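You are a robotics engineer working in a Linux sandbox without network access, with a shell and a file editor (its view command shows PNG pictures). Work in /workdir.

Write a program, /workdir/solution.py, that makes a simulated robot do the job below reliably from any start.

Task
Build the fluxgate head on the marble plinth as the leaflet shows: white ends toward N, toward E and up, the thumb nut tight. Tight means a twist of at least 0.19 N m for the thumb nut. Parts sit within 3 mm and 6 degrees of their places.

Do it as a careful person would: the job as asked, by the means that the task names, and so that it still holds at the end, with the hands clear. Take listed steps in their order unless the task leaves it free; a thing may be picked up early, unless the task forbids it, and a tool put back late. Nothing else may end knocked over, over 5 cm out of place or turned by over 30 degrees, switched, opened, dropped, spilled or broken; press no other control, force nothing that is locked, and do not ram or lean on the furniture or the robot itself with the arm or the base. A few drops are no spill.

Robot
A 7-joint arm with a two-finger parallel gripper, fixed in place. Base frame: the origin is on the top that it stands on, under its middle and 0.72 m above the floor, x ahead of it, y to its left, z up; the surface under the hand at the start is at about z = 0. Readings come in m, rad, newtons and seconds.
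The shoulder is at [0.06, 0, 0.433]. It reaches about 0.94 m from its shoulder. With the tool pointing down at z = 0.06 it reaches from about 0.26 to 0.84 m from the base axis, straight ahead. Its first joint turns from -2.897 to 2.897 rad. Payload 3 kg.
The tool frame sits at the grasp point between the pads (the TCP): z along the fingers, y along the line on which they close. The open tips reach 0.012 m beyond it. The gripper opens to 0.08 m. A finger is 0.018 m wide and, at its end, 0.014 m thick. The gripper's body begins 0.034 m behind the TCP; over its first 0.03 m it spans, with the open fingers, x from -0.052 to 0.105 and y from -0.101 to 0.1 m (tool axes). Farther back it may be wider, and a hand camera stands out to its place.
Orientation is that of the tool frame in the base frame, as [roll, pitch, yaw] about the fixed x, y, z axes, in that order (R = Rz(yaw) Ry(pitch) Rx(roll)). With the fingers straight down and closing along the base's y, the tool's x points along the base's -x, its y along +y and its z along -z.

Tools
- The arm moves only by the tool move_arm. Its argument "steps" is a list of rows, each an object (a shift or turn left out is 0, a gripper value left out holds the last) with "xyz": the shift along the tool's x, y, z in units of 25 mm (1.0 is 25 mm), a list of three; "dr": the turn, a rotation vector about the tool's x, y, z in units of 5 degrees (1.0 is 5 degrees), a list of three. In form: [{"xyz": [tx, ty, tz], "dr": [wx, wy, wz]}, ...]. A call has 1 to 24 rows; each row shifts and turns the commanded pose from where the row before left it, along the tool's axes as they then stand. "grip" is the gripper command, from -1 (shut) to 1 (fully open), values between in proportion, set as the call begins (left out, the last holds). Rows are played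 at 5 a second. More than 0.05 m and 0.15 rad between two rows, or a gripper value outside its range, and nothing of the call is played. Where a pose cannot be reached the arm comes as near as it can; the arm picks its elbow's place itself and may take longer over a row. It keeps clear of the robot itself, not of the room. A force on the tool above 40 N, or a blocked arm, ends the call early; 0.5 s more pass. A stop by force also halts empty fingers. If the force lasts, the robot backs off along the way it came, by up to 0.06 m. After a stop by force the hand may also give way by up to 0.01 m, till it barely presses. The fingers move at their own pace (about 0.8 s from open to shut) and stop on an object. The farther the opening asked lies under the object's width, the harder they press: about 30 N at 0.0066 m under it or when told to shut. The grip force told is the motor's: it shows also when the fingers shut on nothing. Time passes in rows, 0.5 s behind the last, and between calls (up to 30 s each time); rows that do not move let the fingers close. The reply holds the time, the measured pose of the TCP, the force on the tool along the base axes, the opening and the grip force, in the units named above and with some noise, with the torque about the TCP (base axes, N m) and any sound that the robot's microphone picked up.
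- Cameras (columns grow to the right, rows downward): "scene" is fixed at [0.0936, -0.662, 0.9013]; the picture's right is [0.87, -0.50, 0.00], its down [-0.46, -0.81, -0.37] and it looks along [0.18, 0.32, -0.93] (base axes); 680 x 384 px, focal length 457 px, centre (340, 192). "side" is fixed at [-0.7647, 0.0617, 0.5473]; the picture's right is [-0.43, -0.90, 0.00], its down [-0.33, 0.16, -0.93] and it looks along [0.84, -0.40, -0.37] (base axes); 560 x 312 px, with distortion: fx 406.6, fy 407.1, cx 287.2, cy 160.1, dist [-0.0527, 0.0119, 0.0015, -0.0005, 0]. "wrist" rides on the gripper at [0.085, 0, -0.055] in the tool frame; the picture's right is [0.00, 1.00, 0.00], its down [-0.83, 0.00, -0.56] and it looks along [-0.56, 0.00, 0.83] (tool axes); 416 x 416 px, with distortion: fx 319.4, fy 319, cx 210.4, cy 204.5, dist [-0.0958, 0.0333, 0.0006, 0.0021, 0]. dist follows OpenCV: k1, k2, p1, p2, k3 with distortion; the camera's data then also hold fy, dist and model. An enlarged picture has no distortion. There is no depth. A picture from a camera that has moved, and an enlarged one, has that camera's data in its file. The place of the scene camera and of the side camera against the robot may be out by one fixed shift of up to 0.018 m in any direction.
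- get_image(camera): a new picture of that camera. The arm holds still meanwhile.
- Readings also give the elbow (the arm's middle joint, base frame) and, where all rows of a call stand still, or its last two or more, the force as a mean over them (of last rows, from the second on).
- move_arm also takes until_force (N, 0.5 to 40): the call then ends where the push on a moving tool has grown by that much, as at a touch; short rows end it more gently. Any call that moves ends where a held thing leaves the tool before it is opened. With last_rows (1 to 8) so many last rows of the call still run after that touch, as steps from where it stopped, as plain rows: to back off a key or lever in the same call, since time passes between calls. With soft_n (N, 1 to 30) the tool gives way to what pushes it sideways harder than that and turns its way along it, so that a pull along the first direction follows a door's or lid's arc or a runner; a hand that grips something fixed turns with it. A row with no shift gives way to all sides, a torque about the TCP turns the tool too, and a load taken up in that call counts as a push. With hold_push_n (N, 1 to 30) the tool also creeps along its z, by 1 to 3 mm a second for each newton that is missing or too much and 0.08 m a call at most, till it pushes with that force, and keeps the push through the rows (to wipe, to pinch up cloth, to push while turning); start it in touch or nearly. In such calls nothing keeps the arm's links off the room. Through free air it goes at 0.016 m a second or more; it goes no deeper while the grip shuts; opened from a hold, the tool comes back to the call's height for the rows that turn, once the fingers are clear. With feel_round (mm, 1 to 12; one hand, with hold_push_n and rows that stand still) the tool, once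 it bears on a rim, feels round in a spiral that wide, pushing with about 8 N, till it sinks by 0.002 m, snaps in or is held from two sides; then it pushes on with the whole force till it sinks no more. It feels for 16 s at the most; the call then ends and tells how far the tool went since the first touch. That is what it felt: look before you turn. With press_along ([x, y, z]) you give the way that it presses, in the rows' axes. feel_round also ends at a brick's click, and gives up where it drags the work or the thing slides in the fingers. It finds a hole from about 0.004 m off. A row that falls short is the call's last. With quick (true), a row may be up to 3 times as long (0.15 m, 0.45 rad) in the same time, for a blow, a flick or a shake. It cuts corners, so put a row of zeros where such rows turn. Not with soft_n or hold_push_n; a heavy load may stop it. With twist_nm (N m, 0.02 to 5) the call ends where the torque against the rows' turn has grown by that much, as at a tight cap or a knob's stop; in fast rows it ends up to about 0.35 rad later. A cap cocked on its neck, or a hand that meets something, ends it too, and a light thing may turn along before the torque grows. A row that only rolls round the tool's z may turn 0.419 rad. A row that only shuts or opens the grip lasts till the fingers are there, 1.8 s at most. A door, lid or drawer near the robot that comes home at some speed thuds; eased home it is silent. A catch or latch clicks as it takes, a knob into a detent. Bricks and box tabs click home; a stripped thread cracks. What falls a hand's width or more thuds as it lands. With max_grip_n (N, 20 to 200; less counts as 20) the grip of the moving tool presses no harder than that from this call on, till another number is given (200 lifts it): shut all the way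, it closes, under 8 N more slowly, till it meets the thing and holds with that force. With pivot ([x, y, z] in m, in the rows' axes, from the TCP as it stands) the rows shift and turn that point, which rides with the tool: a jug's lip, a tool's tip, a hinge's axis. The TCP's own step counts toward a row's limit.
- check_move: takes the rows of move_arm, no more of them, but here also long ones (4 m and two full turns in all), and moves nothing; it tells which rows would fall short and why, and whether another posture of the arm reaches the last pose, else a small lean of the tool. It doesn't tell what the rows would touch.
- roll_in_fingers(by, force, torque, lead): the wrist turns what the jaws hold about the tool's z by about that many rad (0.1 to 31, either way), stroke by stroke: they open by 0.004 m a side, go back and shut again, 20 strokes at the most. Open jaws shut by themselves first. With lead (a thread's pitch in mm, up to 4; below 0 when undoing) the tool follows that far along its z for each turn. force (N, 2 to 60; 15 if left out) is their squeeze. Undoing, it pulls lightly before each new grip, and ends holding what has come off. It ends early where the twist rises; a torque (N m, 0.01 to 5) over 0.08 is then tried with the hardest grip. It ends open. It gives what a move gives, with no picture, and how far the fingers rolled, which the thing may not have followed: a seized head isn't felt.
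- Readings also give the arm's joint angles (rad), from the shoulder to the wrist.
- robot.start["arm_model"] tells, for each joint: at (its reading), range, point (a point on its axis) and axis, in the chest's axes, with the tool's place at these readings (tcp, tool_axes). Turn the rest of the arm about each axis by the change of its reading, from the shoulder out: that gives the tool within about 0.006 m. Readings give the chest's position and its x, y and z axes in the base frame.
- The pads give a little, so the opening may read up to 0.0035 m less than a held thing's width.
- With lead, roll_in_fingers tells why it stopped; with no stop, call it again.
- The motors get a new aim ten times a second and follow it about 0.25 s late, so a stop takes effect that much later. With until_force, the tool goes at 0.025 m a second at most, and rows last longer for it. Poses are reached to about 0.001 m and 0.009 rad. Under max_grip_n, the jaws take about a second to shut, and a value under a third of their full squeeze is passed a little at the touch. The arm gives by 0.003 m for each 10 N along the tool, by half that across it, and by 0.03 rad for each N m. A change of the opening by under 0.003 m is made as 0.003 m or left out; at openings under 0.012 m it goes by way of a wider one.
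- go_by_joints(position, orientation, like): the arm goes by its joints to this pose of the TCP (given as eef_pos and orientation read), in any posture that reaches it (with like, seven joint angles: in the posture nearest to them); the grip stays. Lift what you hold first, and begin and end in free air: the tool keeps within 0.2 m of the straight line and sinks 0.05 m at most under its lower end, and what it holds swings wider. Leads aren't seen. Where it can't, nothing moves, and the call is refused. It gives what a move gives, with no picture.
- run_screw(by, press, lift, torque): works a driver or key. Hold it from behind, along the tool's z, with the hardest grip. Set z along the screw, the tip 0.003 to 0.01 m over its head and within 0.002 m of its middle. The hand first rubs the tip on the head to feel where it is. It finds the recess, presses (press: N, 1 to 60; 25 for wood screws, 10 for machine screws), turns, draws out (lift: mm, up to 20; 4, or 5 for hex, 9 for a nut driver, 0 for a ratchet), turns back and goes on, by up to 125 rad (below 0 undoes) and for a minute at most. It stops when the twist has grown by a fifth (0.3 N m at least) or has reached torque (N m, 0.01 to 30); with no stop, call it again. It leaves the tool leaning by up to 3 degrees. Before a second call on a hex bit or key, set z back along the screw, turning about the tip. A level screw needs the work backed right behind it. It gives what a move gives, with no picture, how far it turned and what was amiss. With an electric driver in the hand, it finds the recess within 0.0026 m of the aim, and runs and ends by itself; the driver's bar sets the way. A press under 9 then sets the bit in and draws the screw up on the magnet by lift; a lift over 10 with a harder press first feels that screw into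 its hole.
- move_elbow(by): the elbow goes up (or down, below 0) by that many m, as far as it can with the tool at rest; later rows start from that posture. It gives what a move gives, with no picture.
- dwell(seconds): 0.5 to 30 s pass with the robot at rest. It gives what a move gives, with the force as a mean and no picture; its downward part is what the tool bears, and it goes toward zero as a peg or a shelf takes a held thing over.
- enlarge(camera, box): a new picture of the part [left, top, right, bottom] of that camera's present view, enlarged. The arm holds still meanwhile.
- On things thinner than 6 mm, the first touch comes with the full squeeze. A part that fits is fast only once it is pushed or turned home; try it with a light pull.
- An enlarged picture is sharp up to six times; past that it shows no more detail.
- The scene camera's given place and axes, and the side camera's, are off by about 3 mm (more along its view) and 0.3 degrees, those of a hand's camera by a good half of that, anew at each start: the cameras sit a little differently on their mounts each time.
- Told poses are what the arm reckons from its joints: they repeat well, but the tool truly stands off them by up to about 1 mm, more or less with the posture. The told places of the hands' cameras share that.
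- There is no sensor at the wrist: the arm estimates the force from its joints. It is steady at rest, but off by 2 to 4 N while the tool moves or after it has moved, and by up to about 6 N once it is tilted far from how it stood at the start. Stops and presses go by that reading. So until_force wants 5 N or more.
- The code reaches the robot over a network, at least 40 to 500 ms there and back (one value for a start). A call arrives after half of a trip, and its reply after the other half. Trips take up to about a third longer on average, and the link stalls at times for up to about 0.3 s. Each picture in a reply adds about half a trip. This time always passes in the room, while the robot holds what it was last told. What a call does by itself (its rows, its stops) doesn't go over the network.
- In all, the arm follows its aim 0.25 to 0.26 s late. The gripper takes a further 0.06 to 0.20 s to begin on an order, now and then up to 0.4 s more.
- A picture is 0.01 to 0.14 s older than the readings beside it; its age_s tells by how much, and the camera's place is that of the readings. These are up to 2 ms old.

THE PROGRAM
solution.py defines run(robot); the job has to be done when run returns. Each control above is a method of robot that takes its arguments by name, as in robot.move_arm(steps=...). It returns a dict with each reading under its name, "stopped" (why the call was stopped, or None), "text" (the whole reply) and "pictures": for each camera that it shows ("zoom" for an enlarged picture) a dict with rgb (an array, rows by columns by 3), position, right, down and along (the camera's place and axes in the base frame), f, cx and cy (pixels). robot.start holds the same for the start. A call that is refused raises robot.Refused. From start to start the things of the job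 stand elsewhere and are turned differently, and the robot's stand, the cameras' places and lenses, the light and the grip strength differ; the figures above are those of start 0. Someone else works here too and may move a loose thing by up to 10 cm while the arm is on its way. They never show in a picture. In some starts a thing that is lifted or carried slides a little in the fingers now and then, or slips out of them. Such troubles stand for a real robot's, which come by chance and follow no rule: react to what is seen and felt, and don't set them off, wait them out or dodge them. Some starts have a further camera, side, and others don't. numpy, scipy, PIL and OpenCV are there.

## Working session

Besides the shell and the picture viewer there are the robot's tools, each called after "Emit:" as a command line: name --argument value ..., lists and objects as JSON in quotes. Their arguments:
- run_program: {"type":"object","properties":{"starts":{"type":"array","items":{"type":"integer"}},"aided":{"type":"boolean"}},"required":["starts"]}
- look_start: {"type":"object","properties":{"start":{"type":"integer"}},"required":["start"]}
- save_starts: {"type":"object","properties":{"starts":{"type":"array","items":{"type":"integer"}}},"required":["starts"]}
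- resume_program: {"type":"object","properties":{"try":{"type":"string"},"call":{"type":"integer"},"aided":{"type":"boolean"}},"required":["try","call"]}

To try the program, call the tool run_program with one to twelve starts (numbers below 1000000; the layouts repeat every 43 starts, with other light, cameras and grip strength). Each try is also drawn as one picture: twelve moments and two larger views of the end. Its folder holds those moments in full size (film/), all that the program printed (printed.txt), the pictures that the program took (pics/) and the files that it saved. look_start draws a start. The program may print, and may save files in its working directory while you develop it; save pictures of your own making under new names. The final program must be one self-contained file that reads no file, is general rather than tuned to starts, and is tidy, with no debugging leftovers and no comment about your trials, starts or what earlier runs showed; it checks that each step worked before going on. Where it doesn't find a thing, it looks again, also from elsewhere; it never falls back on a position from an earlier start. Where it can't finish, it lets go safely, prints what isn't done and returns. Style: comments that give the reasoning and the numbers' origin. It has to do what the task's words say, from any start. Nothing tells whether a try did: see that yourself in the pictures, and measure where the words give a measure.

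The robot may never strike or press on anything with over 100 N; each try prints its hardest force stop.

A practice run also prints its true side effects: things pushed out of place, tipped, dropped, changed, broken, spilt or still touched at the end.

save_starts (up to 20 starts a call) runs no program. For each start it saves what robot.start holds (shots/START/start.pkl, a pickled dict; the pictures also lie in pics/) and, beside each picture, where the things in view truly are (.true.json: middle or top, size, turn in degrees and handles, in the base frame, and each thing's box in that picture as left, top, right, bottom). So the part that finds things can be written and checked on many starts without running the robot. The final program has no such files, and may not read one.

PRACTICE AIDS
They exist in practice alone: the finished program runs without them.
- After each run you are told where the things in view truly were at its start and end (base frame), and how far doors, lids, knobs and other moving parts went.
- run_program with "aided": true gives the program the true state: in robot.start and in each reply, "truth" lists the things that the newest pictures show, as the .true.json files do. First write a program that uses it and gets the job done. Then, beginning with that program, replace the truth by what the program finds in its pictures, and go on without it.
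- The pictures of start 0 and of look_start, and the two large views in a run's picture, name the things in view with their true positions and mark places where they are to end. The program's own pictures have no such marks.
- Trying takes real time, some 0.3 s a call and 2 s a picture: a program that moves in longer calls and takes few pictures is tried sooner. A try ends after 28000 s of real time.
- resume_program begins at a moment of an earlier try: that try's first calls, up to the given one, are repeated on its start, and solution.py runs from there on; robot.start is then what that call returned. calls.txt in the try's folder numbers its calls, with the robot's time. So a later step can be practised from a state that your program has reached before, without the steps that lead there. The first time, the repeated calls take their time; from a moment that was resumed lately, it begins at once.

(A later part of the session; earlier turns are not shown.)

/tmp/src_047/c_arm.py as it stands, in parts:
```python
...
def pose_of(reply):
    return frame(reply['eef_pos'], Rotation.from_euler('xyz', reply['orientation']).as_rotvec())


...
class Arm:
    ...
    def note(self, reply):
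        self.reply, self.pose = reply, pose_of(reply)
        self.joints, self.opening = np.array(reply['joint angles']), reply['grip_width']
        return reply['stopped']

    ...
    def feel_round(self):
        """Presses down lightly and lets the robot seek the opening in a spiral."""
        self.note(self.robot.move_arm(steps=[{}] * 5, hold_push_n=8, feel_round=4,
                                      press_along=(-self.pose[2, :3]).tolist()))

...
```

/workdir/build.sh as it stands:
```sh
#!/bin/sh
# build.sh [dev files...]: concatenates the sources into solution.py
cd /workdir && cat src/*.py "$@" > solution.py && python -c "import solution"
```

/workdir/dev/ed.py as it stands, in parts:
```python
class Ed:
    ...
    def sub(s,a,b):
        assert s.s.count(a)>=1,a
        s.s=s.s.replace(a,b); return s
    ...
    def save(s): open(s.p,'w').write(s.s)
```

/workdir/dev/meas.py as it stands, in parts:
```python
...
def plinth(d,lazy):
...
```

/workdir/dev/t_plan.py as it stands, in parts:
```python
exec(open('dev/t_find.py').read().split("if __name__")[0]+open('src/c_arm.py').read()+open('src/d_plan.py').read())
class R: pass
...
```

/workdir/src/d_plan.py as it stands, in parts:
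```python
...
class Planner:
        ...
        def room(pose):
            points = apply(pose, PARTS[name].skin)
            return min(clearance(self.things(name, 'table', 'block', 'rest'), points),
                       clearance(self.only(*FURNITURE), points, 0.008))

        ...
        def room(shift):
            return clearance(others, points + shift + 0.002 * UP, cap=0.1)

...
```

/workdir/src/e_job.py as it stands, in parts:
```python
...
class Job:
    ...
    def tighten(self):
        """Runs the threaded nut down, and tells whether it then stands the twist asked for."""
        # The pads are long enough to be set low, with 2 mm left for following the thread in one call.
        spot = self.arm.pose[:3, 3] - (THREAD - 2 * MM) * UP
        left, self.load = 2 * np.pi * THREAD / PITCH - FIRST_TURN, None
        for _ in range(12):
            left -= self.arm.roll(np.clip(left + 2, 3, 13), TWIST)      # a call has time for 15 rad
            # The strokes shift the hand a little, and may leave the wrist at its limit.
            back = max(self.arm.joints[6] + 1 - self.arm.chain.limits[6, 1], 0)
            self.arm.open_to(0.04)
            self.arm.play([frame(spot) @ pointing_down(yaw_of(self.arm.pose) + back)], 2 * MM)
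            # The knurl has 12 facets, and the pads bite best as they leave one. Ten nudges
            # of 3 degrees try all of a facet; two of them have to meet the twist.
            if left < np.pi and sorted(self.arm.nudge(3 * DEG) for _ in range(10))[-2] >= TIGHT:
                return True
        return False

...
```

Emit:
run_program --starts '[189,181,50,87,90,94,95,99,238,240,144,146]'

```text
start 189: the program ran to its end; ended at 509 s after 221 calls; force stops 0; side effects: none; picture: runs/051_start189/film.png
truly, at the start (base frame, m): marble plinth middle [0.244, -0.273, 0.05], turned -77.0 degrees; fluxgate sensor middle [0.016, -0.248, 0.008], turned 78.0 degrees; fluxgate sensor middle [0.131, -0.372, 0.008], turned -38.0 degrees; fluxgate sensor middle [0.363, -0.412, 0.043], turned -34.0 degrees; clamp strap middle [0.437, -0.339, 0.019], turned 43.0 degrees; thumb nut middle [0.3, -0.46, 0.007], turned 125.0 degrees; sensor block middle [0.363, -0.412, 0.01], turned -34.0 degrees; strap rest middle [0.435, -0.341, 0.007], turned 43.0 degrees
truly, at the end (base frame, m): marble plinth middle [0.244, -0.272, 0.05], turned -78.0 degrees; fluxgate sensor middle [0.244, -0.272, 0.052], turned 12.0 degrees; fluxgate sensor middle [0.244, -0.272, 0.069], turned -78.0 degrees; fluxgate sensor middle [0.284, -0.298, 0.082], turned -38.0 degrees; clamp strap middle [0.245, -0.273, 0.082], turned -33.0 degrees; thumb nut middle [0.204, -0.246, 0.093], turned 108.0 degrees; sensor block middle [0.363, -0.412, 0.01], turned -34.0 degrees; strap rest middle [0.435, -0.341, 0.007], turned 43.0 degrees; leaflet middle [0.48, -0.105, 0.133], turned -38.0 degrees
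The head is built and the thumb nut is tight.
real 962s
elbow gap 0.103 at (509.0, [0.58, 0.39, -1.43, 2.76, 0.9, 0.5, 2.0])

start 181: the program ran to its end; ended at 773 s after 307 calls; force stops 0; side effects: none; picture: runs/051_start181/film.png
truly, at the start (base frame, m): marble plinth middle [0.27, -0.275, 0.05], turned -123.0 degrees; fluxgate sensor middle [0.131, -0.178, 0.008], turned -36.0 degrees; fluxgate sensor middle [0.011, -0.238, 0.008], turned -125.0 degrees; fluxgate sensor middle [0.461, -0.321, 0.043], turned -39.0 degrees; clamp strap middle [0.374, -0.491, 0.019], turned 44.0 degrees; thumb nut middle [0.248, -0.11, 0.007], turned 87.0 degrees; strap rest middle [0.372, -0.492, 0.007], turned 44.0 degrees; sensor block middle [0.461, -0.321, 0.01], turned -39.0 degrees
truly, at the end (base frame, m): marble plinth middle [0.269, -0.274, 0.05], turned -123.0 degrees; fluxgate sensor middle [0.27, -0.274, 0.052], turned -33.0 degrees; fluxgate sensor middle [0.269, -0.274, 0.069], turned -123.0 degrees; fluxgate sensor middle [0.28, -0.321, 0.082], turned -59.0 degrees; clamp strap middle [0.269, -0.276, 0.082], turned -78.0 degrees; thumb nut middle [0.259, -0.227, 0.093], turned -79.0 degrees; leaflet middle [0.477, -0.106, 0.133], turned -41.0 degrees; strap rest middle [0.372, -0.492, 0.007], turned 44.0 degrees
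set_aside ===   real 156s
set_aside ===   real 586s
Once more: the fingers met something on the way to the thumb nut.
examine === thumb nut True real 719s
The head is built and the thumb nut is tight.
real 1385s
elbow gap 0.078 at (773.2, [0.78, 0.41, -1.43, 2.76, 0.93, 0.52, 2.0])

start 50: the program ran to its end; ended at 559 s after 242 calls; force stops 0; side effects: none; picture: runs/051_start50/film.png
truly, at the start (base frame, m): marble plinth middle [0.349, -0.37, 0.05], turned -177.0 degrees; fluxgate sensor middle [0.3, -0.211, 0.008], turned 174.0 degrees; fluxgate sensor middle [0.192, -0.349, 0.008], turned -150.0 degrees; fluxgate sensor middle [0.54, -0.217, 0.043], turned 1.0 degrees; clamp strap middle [0.638, -0.267, 0.019], turned 100.0 degrees; thumb nut middle [0.229, -0.141, 0.007], turned -179.0 degrees; leaflet middle [0.408, 0.028, 0.133], turned -16.0 degrees; sensor block middle [0.54, -0.217, 0.01], turned 1.0 degrees; strap rest middle [0.638, -0.269, 0.007], turned 100.0 degrees
truly, at the end (base frame, m): marble plinth middle [0.348, -0.369, 0.05], turned -176.0 degrees; fluxgate sensor middle [0.348, -0.37, 0.052], turned -86.0 degrees; fluxgate sensor middle [0.348, -0.369, 0.069], turned -176.0 degrees; fluxgate sensor middle [0.317, -0.406, 0.082], turned -26.0 degrees; clamp strap middle [0.346, -0.372, 0.082], turned -131.0 degrees; thumb nut middle [0.38, -0.333, 0.093], turned 82.0 degrees; sensor block middle [0.54, -0.217, 0.01], turned 1.0 degrees; strap rest middle [0.638, -0.269, 0.007], turned 100.0 degrees; leaflet middle [0.408, 0.028, 0.133], turned -16.0 degrees
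set_aside ===   real 417s
The head is built and the thumb nut is tight.
real 1048s
elbow gap 0.144 at (33.2, [-2.24, -0.25, -0.07, 2.61, -0.03, 0.78, 0.02])

start 87: the program ran to its end; ended at 622 s after 246 calls; force stops 0; side effects: none; picture: runs/051_start87/film.png
truly, at the start (base frame, m): marble plinth middle [0.643, 0.069, 0.05], turned -176.0 degrees; fluxgate sensor middle [0.602, 0.222, 0.008], turned -54.0 degrees; fluxgate sensor middle [0.503, 0.055, 0.008], turned -103.0 degrees; fluxgate sensor middle [0.682, 0.271, 0.043], turned 3.0 degrees; clamp strap middle [0.793, 0.248, 0.019], turned 56.0 degrees; thumb nut middle [0.807, 0.12, 0.007], turned -94.0 degrees; leaflet middle [0.651, 0.465, 0.133], turned 3.0 degrees; sensor block middle [0.682, 0.271, 0.01], turned 3.0 degrees; strap rest middle [0.791, 0.246, 0.007], turned 56.0 degrees
truly, at the end (base frame, m): marble plinth middle [0.642, 0.07, 0.05], turned -175.0 degrees; fluxgate sensor middle [0.643, 0.07, 0.052], turned -85.0 degrees; fluxgate sensor middle [0.643, 0.07, 0.069], turned -175.0 degrees; fluxgate sensor middle [0.612, 0.033, 0.082], turned -23.0 degrees; clamp strap middle [0.641, 0.069, 0.082], turned -130.0 degrees; thumb nut middle [0.674, 0.106, 0.093], turned -99.0 degrees; sensor block middle [0.682, 0.271, 0.01], turned 3.0 degrees; strap rest middle [0.791, 0.246, 0.007], turned 56.0 degrees; leaflet middle [0.651, 0.465, 0.133], turned 3.0 degrees
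Once more: the hand did not get through: stopped in row 5: the held thing left the tool; the commanded pose is now the m
examine === red sensor True real 158s
The head is built and the thumb nut is tight.
real 1125s
elbow gap 0.341 at (446.5, [0.59, 0.82, -0.42, 1.86, 0.58, 0.59, 1.41])

start 90: the program ran to its end; ended at 683 s after 279 calls; force stops 0; side effects: none; picture: runs/051_start90/film.png
truly, at the start (base frame, m): marble plinth middle [0.284, -0.299, 0.05], turned 137.0 degrees; fluxgate sensor middle [0.213, -0.122, 0.008], turned -168.0 degrees; fluxgate sensor middle [0.093, -0.215, 0.008], turned 101.0 degrees; fluxgate sensor middle [0.383, -0.387, 0.043], turned -75.0 degrees; clamp strap middle [0.496, -0.26, 0.019], turned 65.0 degrees; thumb nut middle [0.301, -0.137, 0.007], turned -94.0 degrees; leaflet middle [0.475, -0.009, 0.133], turned -36.0 degrees; strap rest middle [0.495, -0.262, 0.007], turned 65.0 degrees
truly, at the end (base frame, m): marble plinth middle [0.285, -0.299, 0.05], turned 138.0 degrees; fluxgate sensor middle [0.284, -0.299, 0.052], turned -133.0 degrees; fluxgate sensor middle [0.285, -0.298, 0.069], turned 138.0 degrees; fluxgate sensor middle [0.236, -0.301, 0.082], turned -105.0 degrees; clamp strap middle [0.282, -0.299, 0.082], turned -178.0 degrees; thumb nut middle [0.333, -0.297, 0.093], turned 158.0 degrees; sensor block middle [0.383, -0.387, 0.01], turned -75.0 degrees; strap rest middle [0.495, -0.262, 0.007], turned 64.0 degrees; leaflet middle [0.475, -0.009, 0.133], turned -36.0 degrees
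Once more: the hand did not get through: stopped in row 1: the held thing left the tool; the commanded pose is now the m
examine === green sensor True real 243s
The head is built and the thumb nut is tight.
real 1323s
elbow gap 0.180 at (630.1, [-0.09, 0.52, -0.53, 2.55, 1.08, 0.29, 1.69])

start 94: the program ran to its end; ended at 800 s after 334 calls; force stops 0; side effects: none; picture: runs/051_start94/film.png
truly, at the start (base frame, m): marble plinth middle [0.204, 0.352, 0.05], turned -81.0 degrees; fluxgate sensor middle [0.336, 0.156, 0.008], turned -10.0 degrees; fluxgate sensor middle [0.287, 0.107, 0.008], turned -22.0 degrees; fluxgate sensor middle [0.296, 0.499, 0.043], turned 89.0 degrees; clamp strap middle [0.36, 0.565, 0.019], turned 163.0 degrees; thumb nut middle [0.251, 0.577, 0.007], turned 90.0 degrees; sensor block middle [0.296, 0.499, 0.01], turned 89.0 degrees; strap rest middle [0.362, 0.564, 0.007], turned 163.0 degrees; leaflet middle [-0.012, 0.536, 0.133], turned 68.0 degrees
truly, at the end (base frame, m): marble plinth middle [0.204, 0.352, 0.05], turned -80.0 degrees; fluxgate sensor middle [0.204, 0.352, 0.052], turned 10.0 degrees; fluxgate sensor middle [0.203, 0.352, 0.069], turned -80.0 degrees; fluxgate sensor middle [0.243, 0.325, 0.082], turned 83.0 degrees; clamp strap middle [0.204, 0.351, 0.082], turned -36.0 degrees; thumb nut middle [0.164, 0.38, 0.093], turned 83.0 degrees; leaflet middle [-0.012, 0.536, 0.133], turned 68.0 degrees; sensor block middle [0.296, 0.499, 0.01], turned 89.0 degrees; strap rest middle [0.362, 0.565, 0.007], turned 164.0 degrees
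Once more: the hand did not get through: stopped in row 5: the held thing left the tool; the commanded pose is now the m
examine === clamp strap True real 343s
Once more: the hand did not get through: stopped in row 5: the held thing left the tool; the commanded pose is now the m
examine === clamp strap True real 438s
Once more: the hand did not get through: stopped in row 1: the held thing left the tool; the commanded pose is now the m
examine === clamp strap True real 559s
The head is built and the thumb nut is tight.
real 1523s
elbow gap 0.227 at (791.4, [1.54, 0.43, -0.12, 2.64, 0.56, 0.09, 1.59])

start 95: the program ran to its end; ended at 829 s after 385 calls; force stops 0; side effects: none; picture: runs/051_start95/film.png
truly, at the start (base frame, m): marble plinth middle [0.27, -0.275, 0.05], turned -123.0 degrees; fluxgate sensor middle [0.131, -0.178, 0.008], turned -36.0 degrees; fluxgate sensor middle [0.011, -0.238, 0.008], turned -125.0 degrees; fluxgate sensor middle [0.461, -0.321, 0.043], turned -39.0 degrees; clamp strap middle [0.374, -0.491, 0.019], turned 44.0 degrees; thumb nut middle [0.248, -0.11, 0.007], turned 87.0 degrees; strap rest middle [0.372, -0.492, 0.007], turned 44.0 degrees; sensor block middle [0.461, -0.321, 0.01], turned -39.0 degrees
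truly, at the end (base frame, m): marble plinth middle [0.27, -0.275, 0.05], turned -122.0 degrees; fluxgate sensor middle [0.269, -0.274, 0.052], turned -32.0 degrees; fluxgate sensor middle [0.269, -0.275, 0.069], turned -122.0 degrees; fluxgate sensor middle [0.28, -0.321, 0.082], turned -59.0 degrees; clamp strap middle [0.27, -0.277, 0.082], turned -78.0 degrees; thumb nut middle [0.259, -0.228, 0.093], turned -68.0 degrees; sensor block middle [0.461, -0.321, 0.01], turned -39.0 degrees; leaflet middle [0.477, -0.106, 0.133], turned -41.0 degrees; strap rest middle [0.372, -0.492, 0.007], turned 44.0 degrees
Once more: the red sensor has moved.
examine === red sensor True real 120s
set_aside ===   real 188s
Once more: the hand did not get through: stopped in row 5: the held thing left the tool; the commanded pose is now the m
examine === green sensor True real 313s
Once more: the hand did not get through: stopped in row 4: the held thing left the tool; the commanded pose is now the m
examine === clamp strap True real 530s
set_aside ===   real 712s
Once more: the hand did not get through: stopped in row 5: the held thing left the tool; the commanded pose is now the m
examine === thumb nut True real 823s
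The head is built and the thumb nut is tight.
real 1576s
elbow gap 0.166 at (816.7, [-0.44, 0.38, -0.1, 2.76, 1.44, 0.04, 0.31])

start 99: the program ran to its end; ended at 578 s after 247 calls; force stops 0; side effects: none; picture: runs/051_start99/film.png
truly, at the start (base frame, m): marble plinth middle [0.224, -0.444, 0.05], turned 88.0 degrees; fluxgate sensor middle [0.391, -0.333, 0.008], turned 116.0 degrees; fluxgate sensor middle [0.041, -0.333, 0.008], turned -98.0 degrees; fluxgate sensor middle [0.352, -0.538, 0.043], turned -45.0 degrees; clamp strap middle [0.483, -0.55, 0.019], turned 13.0 degrees; thumb nut middle [0.388, -0.625, 0.007], turned -74.0 degrees; sensor block middle [0.352, -0.538, 0.01], turned -45.0 degrees
truly, at the end (base frame, m): marble plinth middle [0.224, -0.443, 0.05], turned 89.0 degrees; fluxgate sensor middle [0.224, -0.444, 0.052], turned 179.0 degrees; fluxgate sensor middle [0.224, -0.443, 0.069], turned 89.0 degrees; fluxgate sensor middle [0.191, -0.408, 0.082], turned -62.0 degrees; clamp strap middle [0.223, -0.442, 0.082], turned 133.0 degrees; thumb nut middle [0.257, -0.478, 0.093], turned -100.0 degrees; sensor block middle [0.352, -0.538, 0.01], turned -45.0 degrees; strap rest middle [0.481, -0.55, 0.007], turned 13.0 degrees; leaflet middle [0.45, -0.168, 0.133], turned -55.0 degrees
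Once more: the hand did not get through: stopped in row 1: the held thing left the tool; the commanded pose is now the m
examine === green sensor True real 214s
The head is built and the thumb nut is tight.
real 997s
elbow gap 0.153 at (413.2, [-0.43, 0.74, -0.64, 2.21, 0.96, 0.51, 1.19])

start 238: the program ran to its end; ended at 524 s after 241 calls; force stops 0; side effects: none; picture: runs/051_start238/film.png
truly, at the start (base frame, m): marble plinth middle [0.178, 0.469, 0.05], turned 47.0 degrees; fluxgate sensor middle [0.328, 0.433, 0.008], turned -150.0 degrees; fluxgate sensor middle [0.22, 0.342, 0.008], turned 62.0 degrees; fluxgate sensor middle [0.301, 0.569, 0.043], turned 70.0 degrees; clamp strap middle [0.555, 0.566, 0.019], turned 120.0 degrees; thumb nut middle [0.389, 0.488, 0.007], turned 152.0 degrees; sensor block middle [0.301, 0.569, 0.01], turned 70.0 degrees
truly, at the end (base frame, m): marble plinth middle [0.178, 0.468, 0.05], turned 46.0 degrees; fluxgate sensor middle [0.178, 0.468, 0.052], turned 136.0 degrees; fluxgate sensor middle [0.178, 0.469, 0.069], turned 46.0 degrees; fluxgate sensor middle [0.177, 0.516, 0.082], turned 72.0 degrees; clamp strap middle [0.178, 0.47, 0.082], turned 91.0 degrees; thumb nut middle [0.179, 0.42, 0.093], turned 160.0 degrees; sensor block middle [0.301, 0.569, 0.01], turned 70.0 degrees; leaflet middle [0.035, 0.67, 0.133], turned 44.0 degrees; strap rest middle [0.556, 0.564, 0.007], turned 120.0 degrees
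Once more: the red sensor has moved.
examine === red sensor True real 114s
The head is built and the thumb nut is tight.
real 930s
elbow gap 0.375 at (312.2, [1.58, 0.47, -0.2, 2.51, 0.47, 0.21, 1.11])

start 240: the program ran to its end; ended at 559 s after 216 calls; force stops 0; side effects: none; picture: runs/051_start240/film.png
truly, at the start (base frame, m): marble plinth middle [0.554, 0.049, 0.05], turned -5.0 degrees; fluxgate sensor middle [0.43, -0.036, 0.008], turned 97.0 degrees; fluxgate sensor middle [0.492, 0.225, 0.008], turned -173.0 degrees; fluxgate sensor middle [0.679, 0.092, 0.043], turned 2.0 degrees; clamp strap middle [0.772, 0.131, 0.019], turned 107.0 degrees; thumb nut middle [0.478, 0.171, 0.007], turned 30.0 degrees; sensor block middle [0.679, 0.092, 0.01], turned 2.0 degrees
truly, at the end (base frame, m): marble plinth middle [0.553, 0.048, 0.05], turned -5.0 degrees; fluxgate sensor middle [0.553, 0.049, 0.052], turned 85.0 degrees; fluxgate sensor middle [0.553, 0.049, 0.069], turned -5.0 degrees; fluxgate sensor middle [0.589, 0.079, 0.082], turned -2.0 degrees; clamp strap middle [0.554, 0.049, 0.082], turned 40.0 degrees; thumb nut middle [0.516, 0.018, 0.093], turned 30.0 degrees; sensor block middle [0.679, 0.092, 0.01], turned 2.0 degrees; strap rest middle [0.772, 0.129, 0.007], turned 107.0 degrees; leaflet middle [0.444, 0.432, 0.133], turned 2.0 degrees
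The head is built and the thumb nut is tight.
real 1024s
elbow gap 0.318 at (118.7, [0.48, 0.8, -0.0, 2.26, -0.01, 0.08, 0.36])

start 144: the program ran to its end; ended at 518 s after 255 calls; force stops 0; side effects: none; picture: runs/051_start144/film.png
truly, at the start (base frame, m): marble plinth middle [0.458, 0.008, 0.05], turned -142.0 degrees; fluxgate sensor middle [0.512, 0.152, 0.008], turned 169.0 degrees; fluxgate sensor middle [0.342, 0.249, 0.008], turned 176.0 degrees; fluxgate sensor middle [0.614, 0.134, 0.043], turned -18.0 degrees; clamp strap middle [0.751, 0.17, 0.019], turned 111.0 degrees; thumb nut middle [0.469, 0.214, 0.007], turned -84.0 degrees; sensor block middle [0.614, 0.134, 0.01], turned -18.0 degrees; strap rest middle [0.751, 0.168, 0.007], turned 111.0 degrees
truly, at the end (base frame, m): marble plinth middle [0.458, 0.008, 0.05], turned -142.0 degrees; fluxgate sensor middle [0.458, 0.008, 0.052], turned -52.0 degrees; fluxgate sensor middle [0.458, 0.008, 0.069], turned -142.0 degrees; fluxgate sensor middle [0.452, -0.039, 0.082], turned -35.0 degrees; clamp strap middle [0.458, 0.007, 0.082], turned -97.0 degrees; thumb nut middle [0.464, 0.056, 0.093], turned -105.0 degrees; sensor block middle [0.613, 0.133, 0.01], turned -18.0 degrees; strap rest middle [0.751, 0.168, 0.007], turned 111.0 degrees; leaflet middle [0.505, 0.415, 0.133], turned -5.0 degrees
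Once more: the hand did not get through: stopped in row 3: the held thing left the tool; the commanded pose is now the m
examine === green sensor True real 178s
Once more: the clamp strap has slid in the fingers, or the plinth has shifted.
The head is built and the thumb nut is tight.
real 909s
elbow gap 0.283 at (91.9, [0.72, 0.73, -0.0, 2.58, -0.0, -0.16, 0.79])

start 146: the program ran to its end; ended at 636 s after 252 calls; force stops 1, the hardest at 40 N; side effects: none; picture: runs/051_start146/film.png
truly, at the start (base frame, m): marble plinth middle [0.244, -0.273, 0.05], turned -77.0 degrees; fluxgate sensor middle [0.016, -0.248, 0.008], turned 78.0 degrees; fluxgate sensor middle [0.131, -0.372, 0.008], turned -38.0 degrees; fluxgate sensor middle [0.363, -0.412, 0.043], turned -34.0 degrees; clamp strap middle [0.437, -0.339, 0.019], turned 43.0 degrees; thumb nut middle [0.3, -0.46, 0.007], turned 125.0 degrees; sensor block middle [0.363, -0.412, 0.01], turned -34.0 degrees; strap rest middle [0.435, -0.341, 0.007], turned 43.0 degrees
truly, at the end (base frame, m): marble plinth middle [0.244, -0.27, 0.05], turned -77.0 degrees; fluxgate sensor middle [0.244, -0.27, 0.052], turned 13.0 degrees; fluxgate sensor middle [0.244, -0.27, 0.069], turned -77.0 degrees; fluxgate sensor middle [0.285, -0.296, 0.082], turned -38.0 degrees; clamp strap middle [0.246, -0.272, 0.082], turned -33.0 degrees; thumb nut middle [0.203, -0.245, 0.093], turned 109.0 degrees; sensor block middle [0.363, -0.412, 0.01], turned -34.0 degrees; strap rest middle [0.435, -0.341, 0.007], turned 43.0 degrees; leaflet middle [0.48, -0.105, 0.133], turned -38.0 degrees
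Once more: the hand did not get through: stopped in row 1: the held thing left the tool; the commanded pose is now the m
examine === thumb nut True real 476s
The head is built and the thumb nut is tight.
real 1331s
elbow gap 0.187 at (30.1, [-2.31, -0.25, -0.07, 2.61, -0.02, 0.78, 0.02])
```

```bash
cd /workdir && tail -16 runs/051_start181/trace.txt | cut -c1-150; echo; grep -v "^      q" runs/051_start181/trace.txt | grep -B12 "^Once more: the fingers met" | cut -c1-210; echo; grep -v "^      q" runs/051_start146/trace.txt | awk '/examine === thumb/{f=1} f' | grep -v "^nudge\|fit#\|open_to 0.03[67]" | cut -c1-230 | tail -32
```

```text
nudge 0.17 
      q [-0.28, 0.4, -0.26, 2.74, 1.52, 0.1, 1.47] elbowgap 0.145
      q [-0.28, 0.4, -0.26, 2.74, 1.52, 0.1, 1.47] elbowgap 0.145
open_to 0.037 f=0.0 t=765.4 [259.5, -227.0, 103.0] yaw -20.6 tilt 0.2 F=[1.1, -0.5, 0.0] w=0.0371 
nudge 0.17 
tighten ===  True real 1373s
      q [0.57, 0.19, -1.19, 2.91, 0.83, 0.24, 2.08] elbowgap 0.144
play err [-0.3, -0.5, 0.3] t=767.6 [268.4, -238.0, 170.3] yaw -21.0 tilt 0.2 F=[1.0, 1.0, -0.4] w=0.0371 
      q [0.56, 0.19, -1.19, 2.91, 0.83, 0.24, 2.08] elbowgap 0.144
   fit#131 plinth share 0.85 [270.1, -273.8, -0.4] yaw -122.6 tilt 0.0 d [-0.1, 1.7, -0.4]
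   fit#132 thumb nut share 0.88 [259.9, -226.9, 86.4] yaw -122.7 tilt 1.4 d [0.1, -0.1, 0.6]
seems_home === thumb nut True real 1380s
      q [0.56, 0.19, -1.19, 2.91, 0.83, 0.24, 2.08] elbowgap 0.144
      q [0.78, 0.41, -1.43, 2.76, 0.93, 0.52, 2.0] elbowgap 0.078
play err [-0.2, 0.2, 0.5] t=773.2 [300.2, -276.0, 200.5] yaw -21.0 tilt 0.2 F=[1.1, 0.4, 0.3] w=0.0371 
The head is built and the thumb nut is tight.

can_follow True
open_to 0.040 f=0.1 t=447.2 [430.6, -272.1, 90.9] yaw -150.0 tilt 0.0 F=[1.3, 0.3, 0.9] w=0.0397 
play err [-0.3, 0.6, 0.2] t=450.0 [430.2, -272.0, 41.7] yaw -150.0 tilt 0.1 F=[1.0, 0.4, 1.0] w=0.0397 
candidates thumb nut 1.00@[432, -272, 0] 0.97@[435, -270, 13] 0.65@[446, -312, 0]
   fit#69 thumb nut share 0.85 [430.2, -272.9, 0.5] yaw -93.6 tilt 0.2 d [-0.3, -0.3, 0.0]
   fit#70 thumb nut share 0.93 [430.6, -272.7, 0.1] yaw -1.7 tilt 0.0 d [-1.0, -0.5, 0.1]
   fit#71 thumb nut share 0.56 [433.6, -271.0, 13.5] yaw -0.2 tilt 0.0 d [-1.8, -1.3, 0.5]
match thumb nut [430.6, -272.7, 0.1] yaw -1.7 tilt 0.0
play err [0.3, -0.1, 0.7] t=453.0 [430.9, -272.9, 38.2] yaw -150.0 tilt 0.0 F=[1.1, 0.2, 0.2] w=0.0397 
play err [0.3, -0.9, 16.9] t=454.8 [430.9, -273.7, 32.4] yaw -150.0 tilt 0.2 F=[0.5, -0.7, 1.5] w=0.0397 stopped in row 5: the force on the tool changed by as much as was asked; the commanded pose now lies on t
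play err [-0.5, 0.7, 0.0] t=456.2 [430.0, -271.9, 90.5] yaw -150.0 tilt 0.5 F=[1.0, -0.1, 0.0] w=0.0397 
!! pick: the fingers met something on the way to the thumb nut
Once more: the fingers met something on the way to the thumb nut.

sight_load held [0.43, -0.14, 14.71] x [-1.0, 0.016, -0.011] z [0.011, 0.002, -1.0]
pick === thumb nut  real 631s
play err [-0.3, -0.1, 0.4] t=372.5 [302.8, -455.8, 160.4] yaw 135.0 tilt 0.1 F=[-0.6, -3.2, 0.6] w=0.0245 
swing dq 0.05 q [-1.0, 0.1, -0.0, 2.8, 0.0, 0.2, -0.2] t=374.4 [240.5, -310.8, 167.6] yaw 132.8 tilt 0.7 F=[-0.4, -1.6, -1.4] w=0.0245 
swing dq 0.06 q [-1.0, 0.0, -0.1, 3.0, 0.0, 0.1, -0.2] t=375.7 [217.4, -271.0, 167.9] yaw 132.7 tilt 0.7 F=[-3.1, -1.7, -0.2] w=0.0245 
sight_load held [0.32, -0.18, 14.88] x [-1.0, 0.016, -0.012] z [0.012, 0.001, -1.0]
play err [-0.0, -0.4, 0.1] t=380.9 [203.6, -247.2, 122.5] yaw 132.3 tilt 0.7 F=[-1.8, 0.0, 0.8] w=0.0245 
sight_load held [0.55, 0.08, 14.54] x [-1.0, 0.017, -0.011] z [0.011, -0.003, -1.0]
play err [-0.1, 0.2, 0.2] t=384.1 [203.7, -247.0, 118.2] yaw 132.2 tilt 0.5 F=[-0.8, -1.2, -0.6] w=0.0245 
play err [0.0, 0.2, 11.1] t=386.1 [203.8, -247.0, 114.1] yaw 132.3 tilt 0.7 F=[-1.0, 1.6, -1.8] w=0.0245 stopped in row 7: the force on the tool changed by as much as was asked; the commanded pose now lies on the ro
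feel_round t=391.6 [203.3, -246.5, 107.5] yaw 132.3 tilt 0.6 F=[-1.6, 0.4, 0.3] w=0.0245 stopped in row 5: it sank and bears again, or is held from two sides; the commanded pose is now the measured o
play err [0.0, 0.0, 4.5] t=393.0 [203.3, -246.5, 107.5] yaw 132.3 tilt 0.6 F=[-0.4, -0.9, -2.5] w=0.0245 stopped in row 4: the force on the tool changed by as much as was asked; the commanded pose now lies on the ro
lower === True h 0.5
play err [0.7, 0.1, -0.5] t=397.0 [204.0, -246.4, 107.0] yaw 46.3 tilt 0.6 F=[0.6, -2.5, 2.7] w=0.0248 
play err [0.0, 0.0, -5.0] t=398.4 [204.0, -246.4, 107.0] yaw 46.4 tilt 0.6 F=[-1.6, -2.2, -1.8] w=0.0245 stopped in row 3: the force on the tool changed by as much as was asked; the commanded pose now lies on the ro
thread === True
seat ===   real 714s
install === thumb nut  real 714s
roll by 13.0 rolled 13.003 strokes 6 t=450.1 [203.8, -246.5, 104.6] yaw 20.6 tilt 1.5 F=[-0.7, 0.0, 0.1] w=0.0388 
open_to 0.040 f=0.1 t=451.6 [203.8, -246.5, 104.6] yaw 20.6 tilt 1.5 F=[-0.7, -0.1, 0.0] w=0.0388 
play err [-0.5, 0.5, 0.9] t=452.5 [203.5, -245.9, 103.9] yaw 20.6 tilt 0.4 F=[-1.6, 0.4, -0.4] w=0.0388 
roll by 13.0 rolled 13.003 strokes 6 t=506.0 [203.5, -245.8, 100.8] yaw -5.5 tilt 1.0 F=[-1.4, -1.0, 0.3] w=0.0388 
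open_to 0.040 f=0.0 t=507.5 [203.5, -245.8, 100.8] yaw -5.5 tilt 1.0 F=[-1.3, -1.0, 0.4] w=0.0388 
play err [-0.6, -0.1, 0.7] t=509.1 [203.4, -246.5, 103.7] yaw 13.6 tilt 0.2 F=[-0.5, 0.9, 0.0] w=0.0388 
roll by 12.2 rolled 11.798 strokes 7 t=574.2 [204.3, -244.8, 104.2] yaw -53.7 tilt 0.1 F=[-2.5, -0.8, -0.7] w=0.0398 
open_to 0.040 f=0.0 t=575.7 [204.3, -244.8, 104.2] yaw -53.7 tilt 0.1 F=[-2.5, -0.8, -0.7] w=0.0398 
play err [-0.2, 0.1, 0.4] t=578.0 [203.8, -246.3, 103.4] yaw -8.7 tilt 0.2 F=[-1.0, 1.1, -0.4] w=0.0398 
tighten ===  True real 1322s
play err [0.4, 0.8, 0.6] t=631.3 [220.2, -272.7, 170.8] yaw -38.7 tilt 0.2 F=[-2.5, -0.6, -0.8] w=0.0371 
seems_home === thumb nut True real 1328s
play err [-0.1, -0.5, -0.6] t=636.2 [246.1, -317.5, 199.4] yaw -38.7 tilt 0.1 F=[-1.4, 0.3, -0.9] w=0.0371 
The head is built and the thumb nut is tight.
```

```bash
cd /workdir && grep -B1 -A3 "^roll by 1" runs/051_start146/trace.txt | cut -c1-120; grep "^nudge" runs/051_start146/trace.txt | tr '\n' ' '; echo; grep -v "changed by as much\|sank and" runs/051_start146/trace.txt | grep "stopped\|HEARD" | cut -c1-250; grep -B3 "^Once more: the fingers met" -A0 runs/051_start181/trace.txt | head -1; grep -B1 "t=453.0\|t=454.8" runs/051_start181/trace.txt | cut -c1-100;  grep -v "^      q" runs/051_start181/trace.txt | grep -A12 "examine === thumb" | cut -c1-150; grep -h "^roll" runs/05[01]*/trace.txt | awk '{print $3,$5,$7}' | awk '$2<12.9' | tr '\n' ';'
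```

```text
      q [-1.09, 0.36, 0.27, 2.89, 0.92, -0.11, 1.03] elbowgap 0.252
roll by 13.0 rolled 13.003 strokes 6 t=450.1 [203.8, -246.5, 104.6] yaw 20.6 tilt 1.5 F=[-0.7, 0.0, 0.1] w=0.0388 
      q [-1.09, 0.36, 0.27, 2.89, 0.92, -0.11, 1.03] elbowgap 0.252
open_to 0.040 f=0.1 t=451.6 [203.8, -246.5, 104.6] yaw 20.6 tilt 1.5 F=[-0.7, -0.1, 0.0] w=0.0388 
      q [-1.23, 0.39, 0.4, 2.9, 0.91, -0.2, 1.02] elbowgap 0.270
--
      q [-1.16, 0.39, 0.35, 2.87, 1.01, -0.17, 1.4] elbowgap 0.261
roll by 13.0 rolled 13.003 strokes 6 t=506.0 [203.5, -245.8, 100.8] yaw -5.5 tilt 1.0 F=[-1.4, -1.0, 0.3] w=0.0388 
      q [-1.16, 0.39, 0.35, 2.87, 1.01, -0.17, 1.4] elbowgap 0.261
open_to 0.040 f=0.0 t=507.5 [203.5, -245.8, 100.8] yaw -5.5 tilt 1.0 F=[-1.3, -1.0, 0.4] w=0.0388 
      q [-1.24, 0.38, 0.39, 2.91, 0.83, -0.19, 1.2] elbowgap 0.272
--
      q [-1.31, 0.44, 0.52, 2.8, 1.39, -0.22, 1.87] elbowgap 0.282
roll by 12.2 rolled 11.798 strokes 7 t=574.2 [204.3, -244.8, 104.2] yaw -53.7 tilt 0.1 F=[-2.5, -0.8, -0.7] w=0.0398 
      q [-1.31, 0.44, 0.52, 2.8, 1.39, -0.22, 1.87] elbowgap 0.282
open_to 0.040 f=0.0 t=575.7 [204.3, -244.8, 104.2] yaw -53.7 tilt 0.1 F=[-2.5, -0.8, -0.7] w=0.0398 
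      q [-1.26, 0.41, 0.45, 2.86, 1.11, -0.2, 1.35] elbowgap 0.274
nudge 0.15  nudge 0.01  nudge 0.11  nudge 0.07  nudge 0.03  nudge 0.17  nudge 0.35  nudge 0.15  nudge 0.20  nudge 0.19  
feel_round t=147.9 [244.3, -273.0, 77.4] yaw 103.7 tilt 7.4 F=[-1.4, 0.6, -0.8] w=0.0129 stopped in row 5: the force on the tool passed its limit at 40 N (the readings are from after the stop); the c
play err [-0.1, 0.7, 0.2] t=286.6 [299.1, -459.8, 35.2] yaw 150.1 tilt 0.1 F=[-1.2, -0.1, 0.4] w=0.0 stopped in row 1: the held thing left the tool; the commanded pose is now the measured one
!! pick: the hand did not get through: stopped in row 1: the held thing left the tool; the commanded pose is now the measured one
Once more: the hand did not get through: stopped in row 1: the held thing left the tool; the commanded pose is now the measured one.
      q [-0.66, 0.53, 0.02, 2.45, -0.04, 0.17, -1.13] elbowgap 0.197
      q [-0.65, 0.7, 0.0, 2.38, -0.04, 0.06, -1.13] elbowgap 0.192
play err [0.3, -0.1, 0.7] t=453.0 [430.9, -272.9, 38.2] yaw -150.0 tilt 0.0 F=[1.1, 0.2, 0.2] w=0.03
      q [-0.65, 0.71, 0.0, 2.37, -0.04, 0.05, -1.13] elbowgap 0.192
play err [0.3, -0.9, 16.9] t=454.8 [430.9, -273.7, 32.4] yaw -150.0 tilt 0.2 F=[0.5, -0.7, 1.5] w=0.
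examine === thumb nut True real 719s
find === thumb nut True real 719s
choose thumb nut cost 0.0 [430.6, -272.4, 15.5] yaw -105.0 tilt 0.0 x 0 o 0.04
swing dq 0.01 q [-0.6, 0.3, 0.0, 2.5, -0.0, 0.3, -1.9] t=502.1 [430.4, -273.1, 159.7] yaw -105.1 tilt 0.0 F=[1.0, 0.5, 0.0] w=0.0797 
swing dq 0.02 q [-0.6, 0.5, 0.0, 2.5, -0.0, 0.2, -1.9] t=503.5 [430.8, -272.5, 90.4] yaw -105.1 tilt 0.1 F=[0.3, 0.5, 0.1] w=0.0797 
can_follow True
open_to 0.040 f=0.0 t=505.8 [430.6, -272.3, 90.5] yaw -105.1 tilt 0.1 F=[0.5, 0.6, -0.1] w=0.0397 
play err [0.3, -0.2, 0.4] t=508.6 [430.9, -272.6, 41.9] yaw -105.1 tilt 0.1 F=[1.3, 0.5, 0.3] w=0.0397 
candidates thumb nut 1.00@[430, -270, 0] 0.97@[433, -267, 13]
   fit#120 thumb nut share 0.95 [431.1, -273.0, 0.5] yaw 1.2 tilt 2.2 d [0.2, -0.5, 0.0]
   fit#121 thumb nut share 0.93 [430.8, -272.5, 0.1] yaw -0.8 tilt 0.0 d [0.9, -2.2, 0.1]
   fit#122 thumb nut share 0.51 [431.7, -269.1, 13.5] yaw -0.3 tilt 0.0 d [-1.2, -1.8, 0.5]
match thumb nut [431.1, -273.0, 0.5] yaw 1.2 tilt 2.2
12.2 12.2 8;12.2 12.2 5;12.2 12.2 8;12.2 9.983 5;12.2 12.2 5;12.2 12.2 7;12.2 12.2 8;12.2 9.809 5;12.2 11.798 7;12.2 12.2 8;12.2 10.559 6;12.2 10.228 5;12.2 12.2 7;12.2 10.996 8;12.2 12.2 5;12.2 12.2 7;3.0 3.002 5;12.2 12.2 7;3.0 3.002 3;12.2 12.2 6;12.2 12.2 5;
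```

```bash
cd /workdir && grep -B32 -A22 "feel_round t=147.9" runs/051_start146/trace.txt | cut -c1-175
```

```text
   fit#20 green sensor share 0.69 [243.5, -273.1, 132.9] yaw -76.7 tilt 0.3 d [0.0, 0.7, -2.4]
   fit#21 green sensor share 0.76 [243.6, -273.3, 132.7] yaw -76.7 tilt 0.2 d [-0.5, 1.2, 0.4]
   fit#22 green sensor share 0.64 [244.0, -274.1, 132.3] yaw -77.2 tilt 1.5 d [-1.4, 3.9, 2.9]
   fit#23 green sensor share 0.65 [244.1, -274.3, 132.1] yaw -77.3 tilt 1.5 d [-3.1, 9.5, 5.7]
   fit#24 green sensor share 0.32 [247.3, -285.5, 124.6] yaw -76.6 tilt 9.1 d [-1.2, 1.8, 1.2]
   fit#25 green sensor share 0.28 [248.8, -289.7, 121.9] yaw -77.1 tilt 12.4 d [-0.8, 0.4, 1.4]
   fit#26 green sensor share 0.22 [249.9, -295.6, 118.8] yaw -78.0 tilt 19.2 d [-0.9, -2.0, 1.1]
   fit#27 green sensor share 0.26 [251.8, -297.5, 117.2] yaw -82.0 tilt 33.6 d [0.2, -2.5, 1.9]
   fit#28 green sensor share 0.31 [253.5, -302.4, 113.7] yaw -81.0 tilt 26.7 d [-0.4, 0.6, 1.8]
sight_load held [1.35, -0.23, 8.23] x [-1.0, -0.001, 0.002] z [-0.002, 0.145, -0.989]
   fit#29 plinth share 0.83 [244.4, -273.0, 0.2] yaw -77.1 tilt 0.0 d [0.3, 0.5, 0.2]
      q [-0.91, 0.42, 0.11, 2.65, 1.6, 0.08, -1.06] elbowgap 0.237
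play err [-0.3, 0.2, -0.1] t=130.2 [243.4, -274.3, 94.5] yaw 102.8 tilt 8.3 F=[-1.7, -1.3, -1.3] w=0.0129 
      q [-0.91, 0.42, 0.11, 2.65, 1.6, 0.08, -1.06] elbowgap 0.237
   fit#30 green sensor share 0.72 [244.7, -273.3, 86.0] yaw -77.6 tilt 1.8 d [0.6, -0.8, -0.2]
   fit#31 green sensor share 0.45 [243.7, -270.7, 87.8] yaw -77.5 tilt 1.3 d [2.2, -6.0, -4.2]
   fit#32 green sensor share 0.68 [244.7, -273.2, 86.0] yaw -77.7 tilt 1.8 d [1.4, -2.8, -3.0]
   fit#33 green sensor share 0.72 [244.8, -273.4, 85.9] yaw -77.7 tilt 1.8 d [-0.2, 2.7, -0.1]
   fit#34 green sensor share 0.71 [244.8, -273.6, 85.8] yaw -77.7 tilt 2.0 d [-0.8, 3.2, 2.8]
   fit#35 green sensor share 0.59 [245.2, -274.7, 85.0] yaw -77.9 tilt 2.2 d [-2.1, 7.8, 5.0]
   fit#36 green sensor share 0.41 [248.4, -286.1, 77.3] yaw -77.6 tilt 7.1 d [-0.1, -0.0, 0.2]
   fit#37 green sensor share 0.35 [249.2, -288.6, 75.8] yaw -77.6 tilt 9.5 d [-0.4, 0.3, 1.7]
   fit#38 green sensor share 0.35 [250.6, -294.7, 72.2] yaw -78.5 tilt 18.4 d [-0.3, -2.3, 1.0]
   fit#39 green sensor share 0.34 [252.2, -301.0, 67.6] yaw -78.7 tilt 16.1 d [-1.1, 0.1, -0.6]
   fit#40 green sensor share 0.30 [255.1, -305.3, 64.9] yaw -80.3 tilt 17.6 d [0.8, -1.4, -0.3]
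sight_load held [0.44, 0.12, 8.45] x [-0.999, -0.003, -0.032] z [0.032, 0.129, -0.991]
   fit#41 plinth share 0.88 [244.2, -273.1, 0.2] yaw -77.0 tilt 0.0 d [-0.1, -0.1, 0.2]
      q [-0.9, 0.44, 0.1, 2.66, 1.5, 0.08, -0.97] elbowgap 0.236
play err [-0.3, 0.2, -0.4] t=134.1 [242.9, -273.9, 90.3] yaw 103.2 tilt 7.5 F=[0.8, 0.6, 0.8] w=0.0129 
      q [-0.9, 0.47, 0.1, 2.64, 1.51, 0.08, -0.99] elbowgap 0.240
play err [0.2, -0.6, 7.9] t=136.7 [243.4, -274.7, 81.6] yaw 103.5 tilt 7.4 F=[-3.8, -0.8, 1.1] w=0.0129 stopped in row 9: the force on the tool changed by as much as was asked
      q [-0.9, 0.49, 0.11, 2.62, 1.58, 0.07, -1.06] elbowgap 0.241
feel_round t=147.9 [244.3, -273.0, 77.4] yaw 103.7 tilt 7.4 F=[-1.4, 0.6, -0.8] w=0.0129 stopped in row 5: the force on the tool passed its limit at 40 N (the readings are fro
      q [-0.9, 0.49, 0.1, 2.62, 1.57, 0.07, -1.05] elbowgap 0.241
play err [-0.2, -0.1, 3.6] t=149.1 [244.1, -273.1, 77.3] yaw 103.8 tilt 7.4 F=[-1.4, -1.2, 1.3] w=0.0129 stopped in row 3: the force on the tool changed by as much as was aske
lower === True h -0.4
seat ===   real 230s
      q [-0.9, 0.49, 0.11, 2.62, 1.58, 0.07, -1.05] elbowgap 0.240
open_to 0.019 f=0.1 t=150.8 [244.2, -273.0, 77.2] yaw 103.8 tilt 7.4 F=[-0.8, -1.4, 1.7] w=0.019 
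      q [-0.75, 0.21, -0.07, 2.82, 1.04, 0.16, -0.52] elbowgap 0.213
play err [0.5, 0.4, 0.1] t=152.9 [244.7, -272.6, 140.3] yaw 103.8 tilt 7.3 F=[-0.9, -0.7, -0.1] w=0.019 
      q [-0.75, 0.21, -0.07, 2.82, 1.04, 0.16, -0.52] elbowgap 0.213
   fit#42 plinth share 0.80 [244.5, -271.6, 0.3] yaw -76.7 tilt 0.0 d [0.3, 1.5, 0.3]
   fit#43 green sensor share 0.88 [244.6, -271.2, 69.4] yaw -76.5 tilt 1.4 d [0.1, 0.5, -0.1]
seems_home === green sensor True real 237s
install === green sensor  real 237s
choose blue sensor cost 0.0 [364.2, -413.5, 72.0] yaw 105.0 tilt 0.0 x -0 o 0.03
      q [-0.68, 0.17, -0.21, 2.78, 0.75, 0.24, -0.29] elbowgap 0.213
play err [0.1, 0.4, 0.3] t=157.1 [260.9, -301.3, 160.3] yaw 103.8 tilt 7.3 F=[-1.8, -0.3, 1.9] w=0.019 
      q [-0.92, 0.41, -0.02, 2.34, 0.02, 0.4, 0.36] elbowgap 0.248
swing dq 0.02 q [-0.9, 0.4, -0.0, 2.3, 0.0, 0.4, 0.4] t=159.1 [364.0, -413.2, 159.5] yaw 105.0 tilt 0.1 F=[-2.3, -0.9, 1.6] w=0.019 
      q [-0.92, 0.44, -0.02, 2.33, 0.02, 0.37, 0.36] elbowgap 0.250
swing dq 0.02 q [-0.9, 0.4, -0.0, 2.3, 0.0, 0.4, 0.4] t=160.0 [364.2, -413.7, 147.1] yaw 105.0 tilt 0.0 F=[-0.8, -2.0, 1.7] w=0.019 
      q [-0.92, 0.44, -0.02, 2.33, 0.02, 0.37, 0.36] elbowgap 0.250
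candidates blue sensor 0.97@[362, -413, 5] 0.92@[359, -417, 0] 0.55@[338, -431, 5]
```

```bash
cd /workdir && python - <<'EOF'
import sys; sys.path.insert(0,'dev')
from ed import Ed
Ed('src/e_job.py').sub('''            # The strokes shift the hand a little, and may leave the wrist at its limit.
            back = max(self.arm.joints[6] + 1 - self.arm.chain.limits[6, 1], 0)
''','''            # The strokes shift the hand a little, and wind up the forearm and the wrist. These get 1 rad of room.
            back = np.clip(max(self.arm.joints[4], 0) + self.arm.joints[6] + 1 - self.arm.chain.limits[6, 1], 0, 3)
''').save()
EOF
grep -n " 136.7 s\| 147.9 s" runs/051_start146/calls.txt
cat > /tmp/x_feel.py <<'EOF'

def run(robot):
    pose = pose_of(robot.start)
    r = robot.move_arm(steps=[{}] * 5, hold_push_n=8, feel_round=4, until_force=20, press_along=(-pose[2, :3]).tolist())
    print(r['text'][:900])
EOF
./build.sh /tmp/x_feel.py
```

```text
80:80 136.7 s move_arm
81:81 147.9 s move_arm
```

Emit:
resume_program --try "051_start146" --call 80

```text
start 146: the program ran to its end; ended at 144 s after 1 calls; force stops 0; side effects: fg east is still touched; picture: runs/052_start146/film.png
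truly, at the start (base frame, m): marble plinth middle [0.244, -0.273, 0.05], turned -77.0 degrees; fluxgate sensor middle [0.016, -0.248, 0.008], turned 78.0 degrees; fluxgate sensor middle [0.131, -0.372, 0.008], turned -38.0 degrees; fluxgate sensor middle [0.363, -0.412, 0.043], turned -34.0 degrees; clamp strap middle [0.437, -0.339, 0.019], turned 43.0 degrees; thumb nut middle [0.3, -0.46, 0.007], turned 125.0 degrees; sensor block middle [0.363, -0.412, 0.01], turned -34.0 degrees; strap rest middle [0.435, -0.341, 0.007], turned 43.0 degrees
truly, at the end (base frame, m): marble plinth middle [0.244, -0.273, 0.05], turned -77.0 degrees; fluxgate sensor middle [0.244, -0.273, 0.052], turned 13.0 degrees; fluxgate sensor middle [0.244, -0.274, 0.069], turned -77.0 degrees; fluxgate sensor middle [0.363, -0.412, 0.043], turned -34.0 degrees; clamp strap middle [0.437, -0.339, 0.019], turned 43.0 degrees; thumb nut middle [0.3, -0.46, 0.007], turned 125.0 degrees; sensor block middle [0.363, -0.412, 0.01], turned -34.0 degrees; strap rest middle [0.435, -0.341, 0.007], turned 43.0 degrees; leaflet middle [0.48, -0.105, 0.133], turned -38.0 degrees
t: 143.8
eef_pos: [0.2436, -0.2751, 0.0776]
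orientation: [3.011, -0.035, 1.791]
contact_force: [-1.3, 0.3, -0.6]
mean force: [-1.82, 1.41, 7.72]
ft_torque: [-0.06, -0.18, 0.01]
grip_width: 0.0129
finger_force: 45.0
joint angles: [-0.911, 0.485, 0.105, 2.62, 1.552, 0.082, -1.016]
elbow: [0.2022, -0.169, 0.6742]
joints allow a turn about the tool's z of: [3.142, -5.061]
the tool went since the first touch: [-0.0002, -0.0001, -0.0011]
chest position: [0.0, 0.0, 0.4329]
chest axes: [[1.0, 0.0, 0.0], [0.0, 1.0, 0.0], [0.0, 0.0, 1.0]]
stopped in row 5: the force on the tool changed by as much as was asked; the commanded pose now lies on the row's line, as far along as the tool got
```

```bash
cd /workdir && python - <<'EOF'
import sys; sys.path.insert(0,'dev')
from ed import Ed
Ed('src/c_arm.py').sub('''        """Presses down lightly and lets the robot seek the opening in a spiral."""
        self.note(self.robot.move_arm(steps=[{}] * 5, hold_push_n=8, feel_round=4,
''','''        """Presses down lightly and lets the robot seek the opening in a spiral, but not shove the plinth."""
        self.note(self.robot.move_arm(steps=[{}] * 5, hold_push_n=8, feel_round=4, until_force=20.0,
''').save()
EOF
./build.sh dev/hooks.py; awk 'length>120' src/*.py; rm -rf /tmp/src_053; cp -r src /tmp/src_053
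```

```text
(no output)
```

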